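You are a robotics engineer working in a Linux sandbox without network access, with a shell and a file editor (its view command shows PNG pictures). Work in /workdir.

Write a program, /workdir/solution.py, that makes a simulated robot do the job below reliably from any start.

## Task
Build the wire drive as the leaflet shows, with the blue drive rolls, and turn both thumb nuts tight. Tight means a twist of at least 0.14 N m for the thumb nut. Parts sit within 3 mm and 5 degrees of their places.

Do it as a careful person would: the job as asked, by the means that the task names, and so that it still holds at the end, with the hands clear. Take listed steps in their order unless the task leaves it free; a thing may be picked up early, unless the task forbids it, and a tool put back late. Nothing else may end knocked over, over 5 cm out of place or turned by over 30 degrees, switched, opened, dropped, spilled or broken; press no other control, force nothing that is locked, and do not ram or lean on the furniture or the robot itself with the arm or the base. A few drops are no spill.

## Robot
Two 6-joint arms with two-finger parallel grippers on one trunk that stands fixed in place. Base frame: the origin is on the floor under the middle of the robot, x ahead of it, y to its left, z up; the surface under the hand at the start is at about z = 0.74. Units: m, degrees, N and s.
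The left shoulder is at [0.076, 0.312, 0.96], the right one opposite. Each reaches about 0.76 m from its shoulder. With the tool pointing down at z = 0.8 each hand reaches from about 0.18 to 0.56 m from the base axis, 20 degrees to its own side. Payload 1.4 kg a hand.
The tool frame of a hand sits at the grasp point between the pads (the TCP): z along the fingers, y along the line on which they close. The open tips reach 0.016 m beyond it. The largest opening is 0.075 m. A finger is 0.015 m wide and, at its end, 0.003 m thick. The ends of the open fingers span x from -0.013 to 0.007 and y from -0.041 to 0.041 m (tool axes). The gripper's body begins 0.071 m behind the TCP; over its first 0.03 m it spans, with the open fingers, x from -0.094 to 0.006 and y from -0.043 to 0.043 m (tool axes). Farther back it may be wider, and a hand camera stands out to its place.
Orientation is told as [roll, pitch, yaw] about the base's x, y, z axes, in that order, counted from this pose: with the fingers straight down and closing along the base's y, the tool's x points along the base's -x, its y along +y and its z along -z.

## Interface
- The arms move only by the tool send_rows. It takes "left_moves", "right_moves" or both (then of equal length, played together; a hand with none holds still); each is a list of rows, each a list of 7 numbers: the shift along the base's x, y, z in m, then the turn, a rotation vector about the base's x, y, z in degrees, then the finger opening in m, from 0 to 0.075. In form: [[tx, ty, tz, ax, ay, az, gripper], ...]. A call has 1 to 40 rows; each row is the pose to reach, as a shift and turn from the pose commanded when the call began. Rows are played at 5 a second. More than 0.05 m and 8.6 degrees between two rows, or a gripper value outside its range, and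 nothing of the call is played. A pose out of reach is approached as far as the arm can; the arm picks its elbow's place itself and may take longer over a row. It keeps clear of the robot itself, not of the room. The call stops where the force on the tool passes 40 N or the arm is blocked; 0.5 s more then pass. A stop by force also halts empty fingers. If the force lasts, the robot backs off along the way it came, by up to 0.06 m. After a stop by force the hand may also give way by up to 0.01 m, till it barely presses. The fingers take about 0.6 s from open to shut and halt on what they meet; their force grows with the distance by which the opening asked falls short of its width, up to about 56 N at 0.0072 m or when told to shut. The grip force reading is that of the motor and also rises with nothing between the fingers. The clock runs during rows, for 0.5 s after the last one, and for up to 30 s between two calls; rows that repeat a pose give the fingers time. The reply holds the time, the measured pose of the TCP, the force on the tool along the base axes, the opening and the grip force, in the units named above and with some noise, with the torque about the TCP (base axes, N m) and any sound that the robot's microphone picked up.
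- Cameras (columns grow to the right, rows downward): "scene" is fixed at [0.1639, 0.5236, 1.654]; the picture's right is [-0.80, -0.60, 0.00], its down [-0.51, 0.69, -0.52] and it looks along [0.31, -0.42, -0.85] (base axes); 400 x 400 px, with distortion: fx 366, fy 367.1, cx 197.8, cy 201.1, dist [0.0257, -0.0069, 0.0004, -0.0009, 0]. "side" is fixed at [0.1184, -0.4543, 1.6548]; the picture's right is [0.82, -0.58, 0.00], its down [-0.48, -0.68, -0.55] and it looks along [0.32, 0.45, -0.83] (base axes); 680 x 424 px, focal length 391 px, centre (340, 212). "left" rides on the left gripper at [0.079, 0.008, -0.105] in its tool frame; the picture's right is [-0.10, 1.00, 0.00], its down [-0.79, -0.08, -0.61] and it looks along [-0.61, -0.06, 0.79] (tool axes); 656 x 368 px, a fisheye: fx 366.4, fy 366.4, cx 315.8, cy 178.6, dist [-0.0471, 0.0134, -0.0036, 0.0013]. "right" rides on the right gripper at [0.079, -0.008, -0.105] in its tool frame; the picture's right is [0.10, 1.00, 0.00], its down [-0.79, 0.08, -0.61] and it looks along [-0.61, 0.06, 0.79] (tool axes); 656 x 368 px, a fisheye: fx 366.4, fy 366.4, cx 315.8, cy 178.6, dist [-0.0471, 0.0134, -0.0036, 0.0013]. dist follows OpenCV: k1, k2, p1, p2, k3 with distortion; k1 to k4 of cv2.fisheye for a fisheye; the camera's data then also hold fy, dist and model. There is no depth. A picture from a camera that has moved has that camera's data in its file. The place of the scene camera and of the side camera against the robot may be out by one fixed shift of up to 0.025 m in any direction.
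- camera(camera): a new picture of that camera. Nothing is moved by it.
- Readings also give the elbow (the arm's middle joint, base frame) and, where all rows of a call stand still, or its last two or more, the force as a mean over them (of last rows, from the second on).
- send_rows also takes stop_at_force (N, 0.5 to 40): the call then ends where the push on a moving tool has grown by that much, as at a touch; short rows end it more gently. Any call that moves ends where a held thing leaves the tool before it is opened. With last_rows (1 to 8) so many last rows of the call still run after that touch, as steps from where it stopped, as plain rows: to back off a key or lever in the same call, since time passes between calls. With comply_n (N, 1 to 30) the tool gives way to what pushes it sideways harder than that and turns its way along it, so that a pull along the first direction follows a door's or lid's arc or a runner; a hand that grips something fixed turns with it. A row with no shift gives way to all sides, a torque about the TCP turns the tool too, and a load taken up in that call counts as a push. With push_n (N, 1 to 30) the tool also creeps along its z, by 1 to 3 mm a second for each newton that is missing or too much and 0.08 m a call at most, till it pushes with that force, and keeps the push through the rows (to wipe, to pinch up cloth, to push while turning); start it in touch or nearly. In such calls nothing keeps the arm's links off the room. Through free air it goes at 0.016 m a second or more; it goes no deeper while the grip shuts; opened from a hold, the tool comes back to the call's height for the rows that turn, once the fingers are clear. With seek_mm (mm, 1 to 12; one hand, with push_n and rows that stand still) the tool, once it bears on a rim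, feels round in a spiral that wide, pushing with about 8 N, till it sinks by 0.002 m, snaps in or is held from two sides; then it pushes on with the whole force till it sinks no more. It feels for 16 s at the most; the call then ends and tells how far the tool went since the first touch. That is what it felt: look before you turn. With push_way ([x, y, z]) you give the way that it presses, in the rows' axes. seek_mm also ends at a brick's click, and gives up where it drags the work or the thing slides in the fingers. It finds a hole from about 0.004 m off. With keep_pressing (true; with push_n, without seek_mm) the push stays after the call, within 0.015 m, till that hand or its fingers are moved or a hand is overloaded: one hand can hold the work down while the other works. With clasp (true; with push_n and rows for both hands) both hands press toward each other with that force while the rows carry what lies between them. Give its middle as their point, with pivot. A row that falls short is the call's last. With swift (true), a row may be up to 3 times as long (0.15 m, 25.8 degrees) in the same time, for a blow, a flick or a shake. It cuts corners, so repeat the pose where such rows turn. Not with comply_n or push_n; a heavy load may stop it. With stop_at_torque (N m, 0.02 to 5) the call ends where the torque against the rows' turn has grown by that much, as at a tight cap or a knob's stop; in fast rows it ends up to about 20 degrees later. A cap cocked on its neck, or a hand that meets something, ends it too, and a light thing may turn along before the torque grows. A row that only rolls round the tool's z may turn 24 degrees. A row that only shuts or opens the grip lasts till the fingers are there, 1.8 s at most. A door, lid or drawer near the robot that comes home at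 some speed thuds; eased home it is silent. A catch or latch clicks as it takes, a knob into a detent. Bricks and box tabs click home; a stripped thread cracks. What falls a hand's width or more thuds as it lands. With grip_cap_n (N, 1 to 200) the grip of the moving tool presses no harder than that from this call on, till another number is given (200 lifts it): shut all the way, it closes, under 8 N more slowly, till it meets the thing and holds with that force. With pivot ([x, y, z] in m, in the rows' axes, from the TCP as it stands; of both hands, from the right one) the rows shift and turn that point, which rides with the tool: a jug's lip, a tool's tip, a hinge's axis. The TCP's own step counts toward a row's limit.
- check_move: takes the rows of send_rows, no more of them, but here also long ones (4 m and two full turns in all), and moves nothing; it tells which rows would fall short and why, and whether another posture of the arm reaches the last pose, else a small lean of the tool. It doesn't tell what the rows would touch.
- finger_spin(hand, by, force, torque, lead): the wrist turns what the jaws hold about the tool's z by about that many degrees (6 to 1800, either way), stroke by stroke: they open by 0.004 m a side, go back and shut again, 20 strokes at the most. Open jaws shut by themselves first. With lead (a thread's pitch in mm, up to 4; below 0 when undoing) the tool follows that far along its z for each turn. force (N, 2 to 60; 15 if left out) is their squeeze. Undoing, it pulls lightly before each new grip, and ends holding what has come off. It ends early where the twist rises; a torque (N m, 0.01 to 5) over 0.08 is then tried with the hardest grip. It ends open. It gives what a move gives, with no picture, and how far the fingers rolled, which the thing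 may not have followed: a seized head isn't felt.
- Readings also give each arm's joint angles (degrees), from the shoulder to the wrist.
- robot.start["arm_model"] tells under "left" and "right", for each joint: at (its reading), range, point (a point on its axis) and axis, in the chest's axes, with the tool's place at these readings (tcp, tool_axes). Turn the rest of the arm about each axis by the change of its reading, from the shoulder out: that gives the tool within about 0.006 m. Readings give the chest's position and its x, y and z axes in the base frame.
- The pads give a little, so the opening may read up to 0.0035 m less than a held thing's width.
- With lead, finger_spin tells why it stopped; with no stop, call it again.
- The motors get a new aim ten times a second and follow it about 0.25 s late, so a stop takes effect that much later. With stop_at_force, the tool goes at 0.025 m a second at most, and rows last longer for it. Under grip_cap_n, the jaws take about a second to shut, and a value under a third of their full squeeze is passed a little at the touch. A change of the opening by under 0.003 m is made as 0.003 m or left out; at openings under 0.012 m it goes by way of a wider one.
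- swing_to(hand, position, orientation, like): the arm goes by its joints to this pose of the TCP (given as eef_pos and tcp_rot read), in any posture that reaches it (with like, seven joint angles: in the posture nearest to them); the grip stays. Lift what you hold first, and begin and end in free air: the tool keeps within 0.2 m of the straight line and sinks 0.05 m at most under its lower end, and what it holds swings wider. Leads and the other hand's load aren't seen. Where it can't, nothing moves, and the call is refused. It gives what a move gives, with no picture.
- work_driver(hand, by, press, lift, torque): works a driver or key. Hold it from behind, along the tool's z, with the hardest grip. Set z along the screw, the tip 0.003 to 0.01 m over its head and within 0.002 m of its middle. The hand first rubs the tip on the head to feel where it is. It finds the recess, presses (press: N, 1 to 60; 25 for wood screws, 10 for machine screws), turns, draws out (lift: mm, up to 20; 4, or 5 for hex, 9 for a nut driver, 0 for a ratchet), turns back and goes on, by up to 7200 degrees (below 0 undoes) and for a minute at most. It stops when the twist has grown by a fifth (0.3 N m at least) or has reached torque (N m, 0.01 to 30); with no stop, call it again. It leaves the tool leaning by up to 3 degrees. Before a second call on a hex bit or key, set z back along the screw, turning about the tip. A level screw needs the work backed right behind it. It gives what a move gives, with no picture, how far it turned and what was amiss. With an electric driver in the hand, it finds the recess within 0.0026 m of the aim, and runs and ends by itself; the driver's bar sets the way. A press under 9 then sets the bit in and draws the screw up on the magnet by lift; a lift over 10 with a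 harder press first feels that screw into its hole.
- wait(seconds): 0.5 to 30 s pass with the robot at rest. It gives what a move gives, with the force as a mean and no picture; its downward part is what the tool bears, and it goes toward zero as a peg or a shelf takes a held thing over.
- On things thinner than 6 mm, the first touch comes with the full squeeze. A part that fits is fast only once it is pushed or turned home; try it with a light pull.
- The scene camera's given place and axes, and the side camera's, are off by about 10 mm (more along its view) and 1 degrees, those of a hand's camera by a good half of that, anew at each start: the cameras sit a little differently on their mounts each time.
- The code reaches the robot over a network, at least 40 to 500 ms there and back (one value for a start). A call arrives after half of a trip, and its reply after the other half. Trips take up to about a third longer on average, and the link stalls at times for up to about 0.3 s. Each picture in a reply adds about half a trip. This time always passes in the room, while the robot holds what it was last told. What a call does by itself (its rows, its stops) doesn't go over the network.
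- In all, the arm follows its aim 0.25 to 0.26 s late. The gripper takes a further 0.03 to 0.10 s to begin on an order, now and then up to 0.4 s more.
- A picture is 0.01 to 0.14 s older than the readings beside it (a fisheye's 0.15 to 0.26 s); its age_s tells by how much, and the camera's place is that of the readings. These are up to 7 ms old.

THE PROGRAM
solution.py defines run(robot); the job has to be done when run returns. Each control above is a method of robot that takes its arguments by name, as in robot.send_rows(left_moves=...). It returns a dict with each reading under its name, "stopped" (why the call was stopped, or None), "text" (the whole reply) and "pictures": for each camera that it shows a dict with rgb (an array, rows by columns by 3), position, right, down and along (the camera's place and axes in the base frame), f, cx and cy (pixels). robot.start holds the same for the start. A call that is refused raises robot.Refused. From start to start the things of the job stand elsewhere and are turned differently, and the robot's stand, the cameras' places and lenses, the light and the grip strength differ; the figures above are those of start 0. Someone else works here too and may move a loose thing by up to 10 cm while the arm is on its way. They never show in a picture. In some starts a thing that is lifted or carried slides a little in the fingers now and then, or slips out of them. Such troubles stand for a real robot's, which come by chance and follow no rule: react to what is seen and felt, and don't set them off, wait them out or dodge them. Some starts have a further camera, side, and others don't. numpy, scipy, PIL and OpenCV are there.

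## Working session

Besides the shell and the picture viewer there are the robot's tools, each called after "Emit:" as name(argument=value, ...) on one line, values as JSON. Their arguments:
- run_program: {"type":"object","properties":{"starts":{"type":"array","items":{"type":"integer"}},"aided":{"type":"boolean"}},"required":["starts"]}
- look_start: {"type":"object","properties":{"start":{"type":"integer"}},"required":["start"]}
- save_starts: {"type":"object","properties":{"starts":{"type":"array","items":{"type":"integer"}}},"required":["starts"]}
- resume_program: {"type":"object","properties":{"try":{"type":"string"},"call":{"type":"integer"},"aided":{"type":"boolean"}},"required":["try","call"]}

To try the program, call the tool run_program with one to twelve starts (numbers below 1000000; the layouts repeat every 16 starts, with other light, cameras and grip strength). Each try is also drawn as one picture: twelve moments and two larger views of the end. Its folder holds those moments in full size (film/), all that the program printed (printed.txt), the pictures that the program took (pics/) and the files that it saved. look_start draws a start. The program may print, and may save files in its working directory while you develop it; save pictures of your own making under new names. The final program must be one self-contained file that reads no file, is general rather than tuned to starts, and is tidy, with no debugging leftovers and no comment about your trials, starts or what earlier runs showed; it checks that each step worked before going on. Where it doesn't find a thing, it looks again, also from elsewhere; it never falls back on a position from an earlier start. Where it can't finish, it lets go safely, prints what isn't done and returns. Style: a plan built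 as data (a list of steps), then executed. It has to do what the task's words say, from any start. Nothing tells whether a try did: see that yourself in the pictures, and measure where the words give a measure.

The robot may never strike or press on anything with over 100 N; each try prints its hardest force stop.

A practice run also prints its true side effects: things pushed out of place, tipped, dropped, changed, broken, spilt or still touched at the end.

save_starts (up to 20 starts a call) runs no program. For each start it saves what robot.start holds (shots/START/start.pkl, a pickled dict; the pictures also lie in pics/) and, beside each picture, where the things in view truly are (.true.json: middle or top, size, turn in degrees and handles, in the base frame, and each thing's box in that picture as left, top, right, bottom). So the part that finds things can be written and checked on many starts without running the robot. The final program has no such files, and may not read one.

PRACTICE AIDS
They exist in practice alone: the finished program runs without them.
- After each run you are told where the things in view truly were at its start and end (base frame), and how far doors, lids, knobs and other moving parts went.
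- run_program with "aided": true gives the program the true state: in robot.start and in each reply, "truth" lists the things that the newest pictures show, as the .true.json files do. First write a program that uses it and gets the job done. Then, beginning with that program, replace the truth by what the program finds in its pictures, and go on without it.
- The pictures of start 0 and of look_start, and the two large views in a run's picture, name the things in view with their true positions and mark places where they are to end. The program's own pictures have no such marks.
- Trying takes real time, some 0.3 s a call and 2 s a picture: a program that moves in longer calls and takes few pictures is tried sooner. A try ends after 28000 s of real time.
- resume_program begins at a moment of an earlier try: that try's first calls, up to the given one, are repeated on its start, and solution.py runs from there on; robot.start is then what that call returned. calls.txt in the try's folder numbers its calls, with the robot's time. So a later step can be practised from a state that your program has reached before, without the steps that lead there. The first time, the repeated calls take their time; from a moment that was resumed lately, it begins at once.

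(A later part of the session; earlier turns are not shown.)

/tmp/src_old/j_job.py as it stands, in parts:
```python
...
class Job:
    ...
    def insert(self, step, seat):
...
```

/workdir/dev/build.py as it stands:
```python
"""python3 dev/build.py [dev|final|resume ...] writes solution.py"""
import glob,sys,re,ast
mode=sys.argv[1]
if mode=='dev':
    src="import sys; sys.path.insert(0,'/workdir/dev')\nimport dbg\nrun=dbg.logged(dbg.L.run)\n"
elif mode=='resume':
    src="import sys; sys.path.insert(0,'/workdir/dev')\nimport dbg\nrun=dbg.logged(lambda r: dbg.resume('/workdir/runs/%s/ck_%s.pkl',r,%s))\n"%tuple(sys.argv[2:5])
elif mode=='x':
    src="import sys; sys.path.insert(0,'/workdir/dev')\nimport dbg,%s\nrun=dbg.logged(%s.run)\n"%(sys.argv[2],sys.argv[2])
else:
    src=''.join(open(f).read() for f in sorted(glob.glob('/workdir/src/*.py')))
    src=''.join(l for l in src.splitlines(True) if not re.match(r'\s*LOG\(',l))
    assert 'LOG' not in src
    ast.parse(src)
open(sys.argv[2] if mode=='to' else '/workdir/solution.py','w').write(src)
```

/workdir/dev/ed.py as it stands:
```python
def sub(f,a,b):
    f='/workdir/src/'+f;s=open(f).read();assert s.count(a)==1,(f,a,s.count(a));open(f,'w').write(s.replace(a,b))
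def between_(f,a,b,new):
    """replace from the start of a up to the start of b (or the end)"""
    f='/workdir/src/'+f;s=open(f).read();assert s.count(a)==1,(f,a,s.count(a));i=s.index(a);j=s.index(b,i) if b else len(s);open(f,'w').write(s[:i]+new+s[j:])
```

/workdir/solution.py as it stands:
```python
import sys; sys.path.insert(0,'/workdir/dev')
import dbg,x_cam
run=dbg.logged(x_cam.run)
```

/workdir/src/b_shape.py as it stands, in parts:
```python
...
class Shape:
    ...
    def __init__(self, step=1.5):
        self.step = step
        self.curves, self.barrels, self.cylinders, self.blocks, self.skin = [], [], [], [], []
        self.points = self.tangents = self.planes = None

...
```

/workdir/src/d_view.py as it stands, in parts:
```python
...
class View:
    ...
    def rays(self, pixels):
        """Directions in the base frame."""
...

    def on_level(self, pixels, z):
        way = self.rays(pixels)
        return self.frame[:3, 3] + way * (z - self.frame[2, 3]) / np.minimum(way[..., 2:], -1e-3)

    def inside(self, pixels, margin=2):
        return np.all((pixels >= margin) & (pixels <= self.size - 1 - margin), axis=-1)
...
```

```bash
cd /workdir && cat src/l_job.py
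```

```text
# ---------------------------------------------------------------- doing the job

PITCH = 1.25
TRIES = 10
# The search for a pin or pocket, outward and sideways: to and fro, once round, and back to the middle.
SWEEP = [(out, 0) for out in np.r_[-3:4.1:0.7, 3:-2.1:-1]]
SWEEP += [(-2.5 * math.cos(a), 2.5 * math.sin(a)) for a in np.arange(13) * 0.6] + [(0, 1.2)] + [(0, 0)] * 5


def zigzag(count, size=1.3):
    return np.r_[size * (-1.0) ** np.arange(count - 4), 0.9, -0.7, 0, 0]


def offset(goal, place):
    """Shifts (mm) and turns (degrees) of the place against the goal."""
    return untwist(inv(goal) @ place) / DEGREES


class Load:
    """A thing in the fingers: held is its pose in the tool as last seen, expected where the pads should have it."""

    def __init__(self, thing, grip, held):
        self.thing, self.grip, self.kind = thing, grip, thing.kind
        x, y, _ = (held @ grip.frame)[1, :3]
        closing = math.degrees(math.atan2(-x, y))
        self.contact = grip.frame @ shift(z=grip.floor + 3) @ turn("z", 90 * round(closing / 90) if grip.flat else closing)
        now = held @ self.contact
        squared = pose(now[:3, 3] * (1, 0, 1), rot(cross(now[:3, 1], np.array([0, 1.0, 0]))) @ now[:3, :3])
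        self.held = self.expected = squared @ inv(self.contact)

    def firmness(self, slack=1.0):
        """How well the pads fix the thing; slack widens it for sliding and pivoting between them."""
        axes = self.contact[:3, :3].T
        change = np.block([[axes, axes @ cross(self.contact[:3, 3], np.eye(3))], [np.zeros((3, 3)), axes]])
        return change.T @ belief((1.2 * slack, 0.4, 1.2 * slack), (0.6, 0.8 * slack, 0.3 if self.grip.flat else 5)) @ change

    def slides(self):
        """Poses in the tool to which the thing may have slid."""
        moves = [shift(x, 0, z) for x in (-4, 0, 4) for z in (0, -4, -8)] + [turn("y", a) for a in (-20, -10, 10, 20)]
        return [self.held @ self.contact @ move @ inv(self.contact) for move in moves]


class Job:
    """Carries out the steps of the plan; plate is the plate's place as the working hand last saw it."""

    def __init__(self, robot):
        self.bench = Bench([Arm(robot, side, robot.start) for side in ("left", "right")])
        self.scout = Scout(self.bench)
        self.arm, self.plate = self.bench.arms[0], None

    @property
    def load(self):
        return self.arm.load

    # ---- taking and letting go

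    def spot(self, view, thing, reach):
        """Takes the thing's place from the picture, searching within reach pixels if it isn't just where it was."""
        kind, others = thing.kind, self.bench.solids(thing)
        found = fit([view], kind.shape, thing.place, thing.doubt(1.5, 2), others)
        if reach > 20 or found.score < 0.35:
            yaws = np.arange(4) * kind.period / 4 if kind.round and kind.period else (0,)
            wider = search(view, kind.shape, [thing.place @ turn("z", a) for a in yaws], reach, thing.doubt(6, 8), others)
            found = max(found, wider, key=lambda f: f.gain)
        LOG("spot", view, found, thing, reach)
        if found.score < 0.22:
            thing.lost = True
            raise Trouble("the %s is not where it was seen" % kind.name)
        thing.place = found.place if thing.fallen else upright(found.place)

    def take(self, way, gap, from_mat=True):
        bench, arm, thing, grip, planned = self.bench, way.arm, way.thing, way.grip, way.thing.place

        def grasp(rise=0.0):
            place = pose(thing.place[:3, 3], planned) if thing.kind.round else thing.place
            return arm.drawn_in(raised(place @ grip.tool, rise, grip.slanted))

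        (lowest, highest), cloud = thing.kind.levels(planned), arm.cloud(grip.width + gap)
        rises = max(highest + 16, lowest + 36) - apply(planned @ grip.tool, cloud)[:, 2].min() + np.arange(0, 41, 10)
        self.arm, above = arm, next((rise for rise in rises if bench.room(apply(grasp(rise), cloud), thing) > 9), rises[0])
        thing.failures.append((arm, grasp()))
        bench.travel(arm, grasp(above), opening=grip.width + gap)
        view = arm.look()
        if from_mat:
            self.scout.confirm(view, thing)
        self.spot(view, thing, 30)
        if from_mat and cost_of(bench, arm, grasp(), grip.width + gap, thing, grip.slanted) == math.inf:
            raise Trouble("the %s needs another grip" % thing.kind.name)
        thing.shaken = True
        arm.settle(grasp(above - 3), grasp(12), grasp())
        for _ in range(4):
            self.spot(arm.look(), thing, 16)
            miss = offset(grasp(), arm.tool)[:3]
            LOG("at grasp", miss)
            if np.all(np.abs(miss) < (2.0, 2.3, 1.7)):
                break
            if miss[2] < -6:
                arm.settle(arm.drawn_in(raised(arm.aim, above - 5, grip.slanted)), grasp(above - 5), grasp(above - 5), grasp(12), grasp())
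            else:
                arm.settle(grasp(5), pose(0.5 * (arm.aim - arm.tool)[:3, 3]) @ grasp())
        arm.grip(0, grip_cap_n=200)
        LOG("closed", arm.opening, grip.width)
        if not -4 < arm.opening - grip.width < 2:
            thing.lost = True
            self.let_go(grip.width + gap)
            raise Trouble("the fingers did not get the %s" % thing.kind.name)
        arm.load, thing.failures = Load(thing, grip, inv(arm.tool) @ thing.place), []
        bench.loose.remove(thing)
        if grip.slanted:
            arm.go(raised(arm.aim, 4, True), raised(arm.aim, 12, True), step=4)

    def let_go(self, opening):
        arm, self.arm.load = self.arm, None
        arm.play([arm.tool] * 3)
        arm.grip(opening)
        arm.go(arm.drawn_in(shift(z=15) @ arm.aim), arm.drawn_in(shift(z=38) @ arm.aim), step=8)

    def held_place(self):
        if self.arm.opening < self.load.grip.width - 5:
            raise Trouble("the %s slipped from the fingers" % self.load.kind.name)
        return self.arm.tool @ self.load.held

    def tool_for(self, place, rise=0.0):
        return self.arm.drawn_in(shift(z=rise) @ place @ inv(self.load.held))

    def locate(self, view, covers=()):
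        """Takes the plate's place from the picture. If that is far from the one expected, the arm's errors are fitted anew."""
        bench = self.bench
        others = bench.assembly()[1:] + list(covers)
        found = fit([view], PLATE, bench.plate, belief(1.5, 0.3), others)
        self.plate = found.place
        if found.score < 0.42:
            wider = plate_in(view, bench.plate, others)
            LOG("locate", found.score, wider.score, wider.length, offset(bench.plate, wider.place))
            if wider.score > max(1.3 * found.score, 0.33) and wider.length > 300:
                seen = inv(view.frame) @ wider.place
                bench.add_sight(view, wider)
                self.plate = view.arm.placed(view).frame @ seen

    def sight(self):
        """Looks where the held thing sits in the fingers, and where the plate lies from here."""
        self.held_place()
        view, load, shape = self.arm.look(), self.load, self.load.kind.shape
        self.locate(view, [(shape, view.tool @ load.held)])
        others = self.bench.assembly(self.plate)
        held = fit([view], shape, view.tool @ load.held, load.firmness(), others, view.tool @ load.expected)
        slid = max((fit([view], shape, view.tool @ start, load.firmness(4), others) for start in load.slides()), key=lambda f: f.gain)
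        LOG("sight", view, held, slid, self)
        if slid.score > max(1.3 * held.score, 0.3):
            held, load.expected = slid, inv(view.tool) @ slid.place
        load.held = inv(view.tool) @ held.place
        LOG("plate", view, self)
        return view

    def height_over(self, goal):
        """Looks how high the held thing is over this pose on the plate; infinite if it is beside it.

        A picture hardly tells distance, so most of what the thing seems to be too near or too far is taken back.
        """
        eye, place = self.sight().frame[:3, 3], self.held_place()
        way, miss = unit(place[:3, 3] - eye), (place - self.plate @ goal)[:3, 3]
        height = miss[2] - way[2] * (miss[:2] @ way[:2]) / (way[:2] @ way[:2] + 0.3)
        LOG("height", height, miss)
        return height if norm(miss[:2]) < 6 else math.inf

    def lower(self, goal, force, wiggle=0.0):
        """Lowers the held thing to the goal and presses it down."""
        count = math.ceil(max(offset(goal, self.held_place())[2], 5) / 2.5)
        start, end = pose(((self.arm.tool - self.arm.aim)[:3, 3]) * (0, 0, 1)) @ self.arm.aim, self.tool_for(goal)
        tools = [between(start, end, (k + 1) / count) for k in range(count)]
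        tools += [self.tool_for(goal @ turn("z", wiggle * a)) for a in (0, 0) + (0.5, 1, 0.3, -0.3, -1, -0.5) * bool(wiggle) + (0,) * 6]
        self.arm.play(tools, zigzag(len(tools)), presses=np.minimum(np.arange(len(tools)) / 3 + 0.5, force))
        LOG("lower", offset(goal, self.held_place()))

    def set_down(self, place, gap):
        """Sets the held thing on the mat. If it leans a little, it drops onto its foot."""
        bench, thing, width = self.bench, self.load.thing, self.load.grip.width
        bench.travel(self.arm, self.tool_for(place, 30))
        self.sight()
        self.arm.settle(self.tool_for(place, 8), step=6, free=True)
        self.lower(place, 1.3)
        thing.lost = lean(place) > 1
        thing.place = self.held_place() if thing.lost else pose((*self.held_place()[:2, 3], place[2, 3]), upright(self.held_place()))
        bench.loose.append(thing)
        self.let_go(width + gap)

    def fetch(self, step):
        """Takes up a part for this step. Returns the pose on the plate in which it is to go on."""
        bench = self.bench
        for relay in (True, False, False, False):
            self.scout.find_lost(step.kind)
            things = [thing for thing in bench.loose if thing.kind is step.kind and not thing.lost]
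            for gap in (PICKING_GAP, TIGHT_GAP):
                if way := best_way(bench, things, bench.plate @ step.seat @ turn("z", step.swing), relay, gap):
                    break
            else:
                for thing in things:
                    thing.lost = True
                break
            LOG("way", step.label, way)
            self.take(way, gap)
            end = way.end @ turn("z", heading(way.grip.tool @ self.load.held) * step.kind.round)
            if way.final:
                return inv(bench.plate) @ end
            self.set_down(end, gap)
        raise Trouble("no arm can bring the %s" % step.label)

    # ---- putting parts on

    def feel(self, goal, entry, aim):
        """Lands the thing near its pin or pocket and slides it about, pressing ever harder. Returns where it ends."""
        frame, flat = turn("z", bearing(self.arm, goal[:3, 3]))[:3, :3], self.load.kind.flat

        def tool(spot, up, k=0):
            wiggle = np.radians([1.5 * math.sin(0.85 * k), 1.5 * math.sin(0.6 * k), 2.5 * math.sin(1.3 * k)]) * flat
            return self.tool_for(pose(frame @ (*(aim + spot), entry + up)) @ goal @ pose(axes=rot(wiggle)))

        self.arm.settle(tool(SWEEP[0], 4), step=6)
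        LOG("felt from", frame.T @ (self.held_place() - goal)[:3, 3])
        tools = [tool(SWEEP[0], up) for up in (2, 0, -1)] + [tool(spot, -1, k * any(spot)) for k, spot in enumerate(SWEEP)]
        presses = np.interp(range(len(tools)), (1, 3, 19, 33), (0, 1, 1.1, 4.5 if flat else 2.2))
        self.arm.play(tools, zigzag(len(tools)), presses=presses)
        LOG("felt to", aim[1], entry, frame.T @ (self.held_place() - goal)[:3, 3])
        return (frame.T @ (self.held_place() - goal)[:3, 3])[:2]

    def landings(self, step, goal):
        """Lands the held thing on its pin or pocket again and again, aiming against the way it drifts."""
        bench, clear = self.bench, max(step.entry, STUD_TOP - goal[2, 3] if step.kind is BLUE_ROLL else 0)
        bench.travel(self.arm, self.tool_for(bench.plate @ goal, clear + 16))
        self.sight()
        drift = np.zeros(2)
        for aside in (0, 0, 0, -1, 1, 0, -2, 2):
            self.arm.settle(self.tool_for(self.plate @ goal, clear + 8), step=6, free=True)
            self.sight()
            end = self.feel(self.plate @ goal, step.entry, (0, aside) - drift)
            drift = np.clip(drift + 0.4 * (end - (0, aside)), -2.5, 2.5)
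            yield

    def push_home(self, step, goal):
        """Presses the held thing down to its seat, swings it shut and lets it go."""
        self.lower(self.plate @ goal, 1.6)
        seat = goal if step.kind.round else step.seat @ turn("z", -step.swing / 8)
        if step.swing:
            self.lower(self.plate @ seat, 0.7)
        for force in (2.5, 4.0, 0):
            height = self.height_over(seat)
            if not (force and 1.8 < height < math.inf):
                break
            self.lower(self.plate @ seat, force, 9.0 if step.kind.round else 2.0)
        if height > step.entry - 2.8:
            raise Trouble("the %s did not go down" % step.label)
        self.bench.fitted[step.label] = Thing(step.kind, seat)
        self.let_go(self.load.grip.width + PLACING_GAP)

    def inspect(self, step, view):
        """Measures the fitted part in the picture. Returns its pose on the plate."""
        bench, thing = self.bench, self.bench.fitted[step.label]
        self.locate(view)
        seat = self.plate @ pose(step.seat[:3, 3], thing.place)
        yaws = np.arange(3) * step.kind.period / 3 if step.kind.round else (0, -8, 8, 3 * step.swing, 5 * step.swing)
        starts = [seat @ turn("z", a) for a in sorted(set(yaws))] + [seat @ shift(z=z) for z in (3.5, 7, 11)]
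        found = max((fit([view], step.kind.shape, start, belief((0.7, 0.7, 3), (1, 1, 5)), bench.assembly(self.plate, thing)) for start in starts),
                    key=lambda f: f.score)
        LOG("inspect", view, found, step, self)
        if found.score < 0.22:
            self.unfit(step, seat).lost = True
            raise Trouble("the %s is not on the plate" % step.label)
        return inv(self.plate) @ found.place

    def unfit(self, step, place):
        """Counts a fitted part among the loose ones again."""
        thing = self.bench.fitted.pop(step.label)
        thing.place, thing.shaken = upright(place), True
        self.bench.loose.append(thing)
        return thing

    def check(self, step, view=None):
        """Looks whether the part sits right, and seats it again if not. It is less strict after a second look."""
        for allowed in (2.0 if view is None else 2.8, 2.4, 2.8, 2.8):
            place, view = self.inspect(step, view or self.arm.look()), None
            miss = offset(step.seat, place)
            yaw = 0.0 if step.kind.round else miss[5] + step.swing / 6
            if abs(miss[2]) < allowed and abs(yaw) < allowed * (1.0 if step.swing else 1.4):
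                self.bench.fitted[step.label].place = step.seat @ turn("z", heading(place))
                return
            thing = self.unfit(step, self.plate @ place)
            options = holds(self.bench, thing, thing.place, PLACING_GAP)
            if not options:
                break
            self.take(Way(*options[0], thing, thing.place), TIGHT_GAP, from_mat=False)
            self.sight()
            self.push_home(step, step.seat @ turn("z", heading(inv(self.plate) @ self.held_place())))
        raise Trouble("the %s does not sit right" % step.label)

    def fit(self, step):
        if step.label not in self.bench.fitted:
            if step.locks:
                self.review(Step("review", step.locks))
            goal = self.fetch(step)
            if not any(self.height_over(goal) < step.entry - 3 for _ in self.landings(step, goal)):
                raise Trouble("the %s did not go in" % step.label)
            self.push_home(step, goal)
        self.check(step)

    def review(self, step):
        """Goes back to a part that can swivel, since later work may have turned it."""
        bench = self.bench
        if step.label not in bench.fitted:
            self.fit(step)
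        elif view := self.scout.close_look(bench.fitted[step.label], bench.plate @ step.seat):
            self.check(step, view)

    # ---- the thumb nuts

    def start(self, step):
        """Turns the nut onto its stud till a light pull doesn't lift it off."""
        goal = self.fetch(step) @ turn("z", START_TURN)
        yaws = np.r_[np.linspace(0, -2 * START_TURN, 11), np.full(9, -2 * START_TURN)]
        presses = np.r_[np.full(12, 2.2), 1, 0, -1, -2, np.full(4, -2.8)]
        for _ in self.landings(step, goal):
            self.arm.play([self.tool_for(self.plate @ goal @ turn("z", a), step.entry) for a in yaws], zigzag(len(yaws)), presses=presses)
            if self.height_over(goal) < step.entry + 3:
                self.bench.fitted[step.label] = Thing(NUT, shift(z=step.entry) @ step.seat)
                self.let_go(self.load.grip.width + 9)
                return
        raise Trouble("the thread did not take the %s" % step.label)

    def tighten(self, step):
        if step.label not in self.bench.fitted:
            self.start(step)
        bench = self.bench
        wrench = min((Wrench(arm, bench.plate @ step.seat, tilt) for arm in bench.arms for tilt in (16, 24)), key=lambda w: w.cost)
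        self.arm = wrench.arm
        bench.travel(self.arm, wrench.at(0, 38), opening=wrench.opening)
        height = offset(step.seat, self.inspect(step, self.arm.look()))[2]
        wrench.centre = (self.plate @ step.seat)[:3, 3]
        self.arm.settle(wrench.at(0, 26), wrench.at(0, -1), step=4)
        tight = wrench.run_down(height / PITCH * 360)
        self.let_go(wrench.opening)
        height = offset(step.seat, self.inspect(step, self.arm.look()))[2]
        if not tight or height > 2.2:
            raise Trouble("the %s is not tight yet" % step.label)
        bench.fitted[step.label].place = step.seat

    # ---- the whole job

    def recover(self):
        """After trouble: sets down what the hand holds, or notes that it is gone."""
        bench, arm, load = self.bench, self.arm, self.load
        if load is not None and arm.opening > load.grip.width - 5:
            rests = [load.kind.tipped(load.grip.tool[:3, 1] * math.radians(a)) for a in (0, math.copysign(90, load.grip.tilt))]
            for rest in rests:
                places = sorted((place @ rest for place in free_places(bench, load.thing)),
                                key=lambda place: effort(arm, place @ inv(load.held)) + norm((place - arm.tool)[:2, 3]) / 300)
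                for place in places[:30]:
                    if cost_of(bench, arm, self.tool_for(place), load.grip.width + PICKING_GAP, None) < math.inf:
                        return self.set_down(place, PICKING_GAP)
            raise Trouble("there is no room to set down the %s" % load.kind.name)
        if load is not None:
            load.thing.place, load.thing.lost, arm.load = upright(arm.tool @ load.held), True, None
            bench.loose.append(load.thing)

    def carry_out(self, step):
        for _ in range(TRIES):
            try:
                self.recover()
                return getattr(self, step.action)(step)
            except Trouble as trouble:
                print("%s %s: %s" % (step.action, step.label, trouble))
        raise Trouble("gave up after %d tries" % TRIES)

    def withdraw(self):
        """Lets go of whatever is held and takes both hands away."""
        for action in [self.recover] + [functools.partial(self.bench.move, arm, arm.home) for arm in self.bench.arms]:
            try:
                action()
            except Trouble as trouble:
                print("While clearing the hands: %s" % trouble)


class Wrench:
    """Turns a thumb nut stroke by stroke. At a tilt of 16 degrees the wrist stays over the stud; more tilt reaches farther."""

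    def __init__(self, arm, seat, tilt):
        self.arm, self.centre, self.grip = arm, seat[:3, 3], Grip(NUT, 0, tilt, NUT.floors[0])
        self.facing, self.opening = bearing(arm, self.centre), self.grip.width + 9
        self.sweep = max((a for a in range(0, 81, 5) if all(strain(arm, self.at(b, 0)) < 0.7 for b in (0, -a, a))), default=0)
        self.cost = effort(arm, self.at(0, 0)) + tilt / 2.5 - self.sweep / 10

    def at(self, yaw, height):
        return pose(self.centre + (0, 0, height), turn("z", self.facing + yaw)) @ self.grip.tool

    @property
    def yaw(self):
        return heading(self.arm.tool @ inv(self.at(0, 0)))

    def stroke(self, end, size, height, **options):
        yaws = np.linspace(self.yaw, end, math.ceil(abs(end - self.yaw) / size) + 1)[1:]
        return self.arm.play([self.arm.aim] + [self.at(a, height) for a in (*yaws, end, end, end)], (1.5, -1.1, 0), **options)

    def turn_back(self, end):
        self.arm.play([self.arm.tool] * 2)
        if not self.stroke(end, 18, -1, opening=self.opening, swift=True):
            raise Trouble("the open fingers were stopped at the nut")

    def run_down(self, left):
        """Turns the nut on with a light grip, slowly over the last of the degrees left. Tells whether it got tight."""
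        while left > -700:
            self.turn_back(self.sweep)
            far = left > 500
            free = self.stroke(-self.sweep, 16 if far else 7.5, -2, opening=0, grip_cap_n=24, stop_at_torque=0.15, swift=far)
            left -= max(self.sweep - self.yaw, 20)
            LOG("stroke", left, self.yaw, free, self.arm.opening, self.arm.moment, self.arm.tool[:3, 3] - self.at(self.yaw, 0)[:3, 3])
            if (not free or left < -300) and left < 700 and self.pull_tight():
                return True
        return False

    def pull_tight(self):
        """Turns on with the full grip till the wrist lags behind and its torque is well over what is asked."""
        arm, held_up = self.arm, 0
        self.turn_back(min(self.sweep, 30))
        arm.grip(0, grip_cap_n=200)
        for yaw in np.arange(self.yaw - 3, -min(self.sweep, 40), -2.5):
            if not arm.play([self.at(yaw, -2)] * 2) or arm.opening < self.grip.width - 4:
                break
            LOG("tight", self.yaw - yaw, arm.moment)
            lag, torque = self.yaw - yaw, arm.moment[2]
            held_up += lag > 3.0 and torque > 0.38
            if held_up == 5 or lag > 3.6 and torque > 0.52:
                return True
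        return False


def run(robot):
    job, left = Job(robot), list(PLAN)
    try:
        job.scout.take_stock(robot.start["pictures"])
        while left:
            job.carry_out(left[0])
            LOG("done", left[0], job)
            left.pop(0)
    except (Trouble, robot.Refused) as trouble:
        print("Stopped: %s" % trouble)
    job.withdraw()
    print("Not done: " + ", ".join("%s %s" % (step.action, step.label) for step in left) if left else "The wire drive is built.")
```

```bash
cd /workdir && cp -r src bak/src_6 && python3 dev/build.py final && cat > dev/lint.py <<'EOF'
import ast,builtins,symtable,sys,re,collections
src=open('/workdir/solution.py').read()
tree=ast.parse(src)
top=symtable.symtable(src,'s','exec')
defined={s.get_name() for s in top.get_symbols() if s.is_assigned() or s.is_imported() or s.is_namespace()}
def walk(t):
    for s in t.get_symbols():
        if s.is_global() and s.is_referenced() and s.get_name() not in defined and not hasattr(builtins,s.get_name()):
            print('undefined',s.get_name(),'in',t.get_name())
        if t.get_type()=='function' and s.is_local() and not s.is_referenced() and not s.get_name().startswith(('_','.')) and not any(s.get_name() in c.get_identifiers() for c in allc(t)):
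            print('unused local',s.get_name(),'in',t.get_name())
    for c in t.get_children(): walk(c)
def allc(t):
    for c in t.get_children():
        yield c
        yield from allc(c)
walk(top)
words=collections.Counter(re.findall(r'\w+',src))
for n in ast.walk(tree):
    if isinstance(n,(ast.FunctionDef,ast.ClassDef)) and words[n.name]<2 and not n.name.startswith('__'): print('unused def',n.name)
    if isinstance(n,ast.Attribute) and isinstance(n.ctx,ast.Store) and words[n.attr]<2: print('unused attr',n.attr)
for n in defined:
    if words[n]<2: print('unused global',n)
stores=collections.Counter(n.attr for n in ast.walk(tree) if isinstance(n,ast.Attribute) and isinstance(n.ctx,ast.Store))
loads=collections.Counter(n.attr for n in ast.walk(tree) if isinstance(n,ast.Attribute) and isinstance(n.ctx,ast.Load))
print('stored never loaded',[a for a in stores if not loads[a]])
print(len(src.splitlines()),'lines; longest',max(map(len,src.splitlines())))
EOF
python3 dev/lint.py && python3 -c "import solution; print(len(solution.PLAN))"
```

```text
unused local rim in cylinder
unused local outline in prism
unused local outer in hand_cloud
unused local y in hand_cloud
unused local rest in poses
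unused local add in tensor
unused local seen in evidence
unused local middle in best_slides
unused local view in search
unused local shape in search
unused local reach in search
unused local prior in search
unused local others in search
unused local sigmas in search
unused local out in __init__
unused local last in play
unused local total in plate_guesses
unused local prior in identify
unused local self in best_at
unused local point in best_at
unused local without in assembly
unused local slanted in cost_of
unused local cloud in cost_of
unused local thing in direct_ways
unused local end in direct_ways
unused local best in direct_ways
unused local ring in free_places
unused local gap in end_grips
unused local ends in end_grips
unused local guess in plate_in
unused local centre in calibrate
unused local short in find_lost
unused local self in slides
unused local robot in __init__
unused local start in lower
unused local end in lower
unused local height in stroke
unused def run
unused def on_level
unused global run
stored never loaded ['planes']
2235 lines; longest 147
19
```

```bash
cd /workdir && grep -l on_level dev/*.py; python3 - <<'EOF'
import sys; sys.path.insert(0,'dev')
from ed import *
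sub('b_shape.py',"self.points = self.tangents = self.planes = None","self.points = self.tangents = None")
sub('d_view.py','''    def on_level(self, pixels, z):
        way = self.rays(pixels)
        return self.frame[:3, 3] + way * (z - self.frame[2, 3]) / np.minimum(way[..., 2:], -1e-3)

''','')
EOF
grep -n on_level dev/dbg.py dev/lib.py dev/faults.py; python3 dev/build.py final && python3 dev/lint.py | grep -v "unused local"
```

```text
unused def run
unused global run
stored never loaded []
2231 lines; longest 147
```

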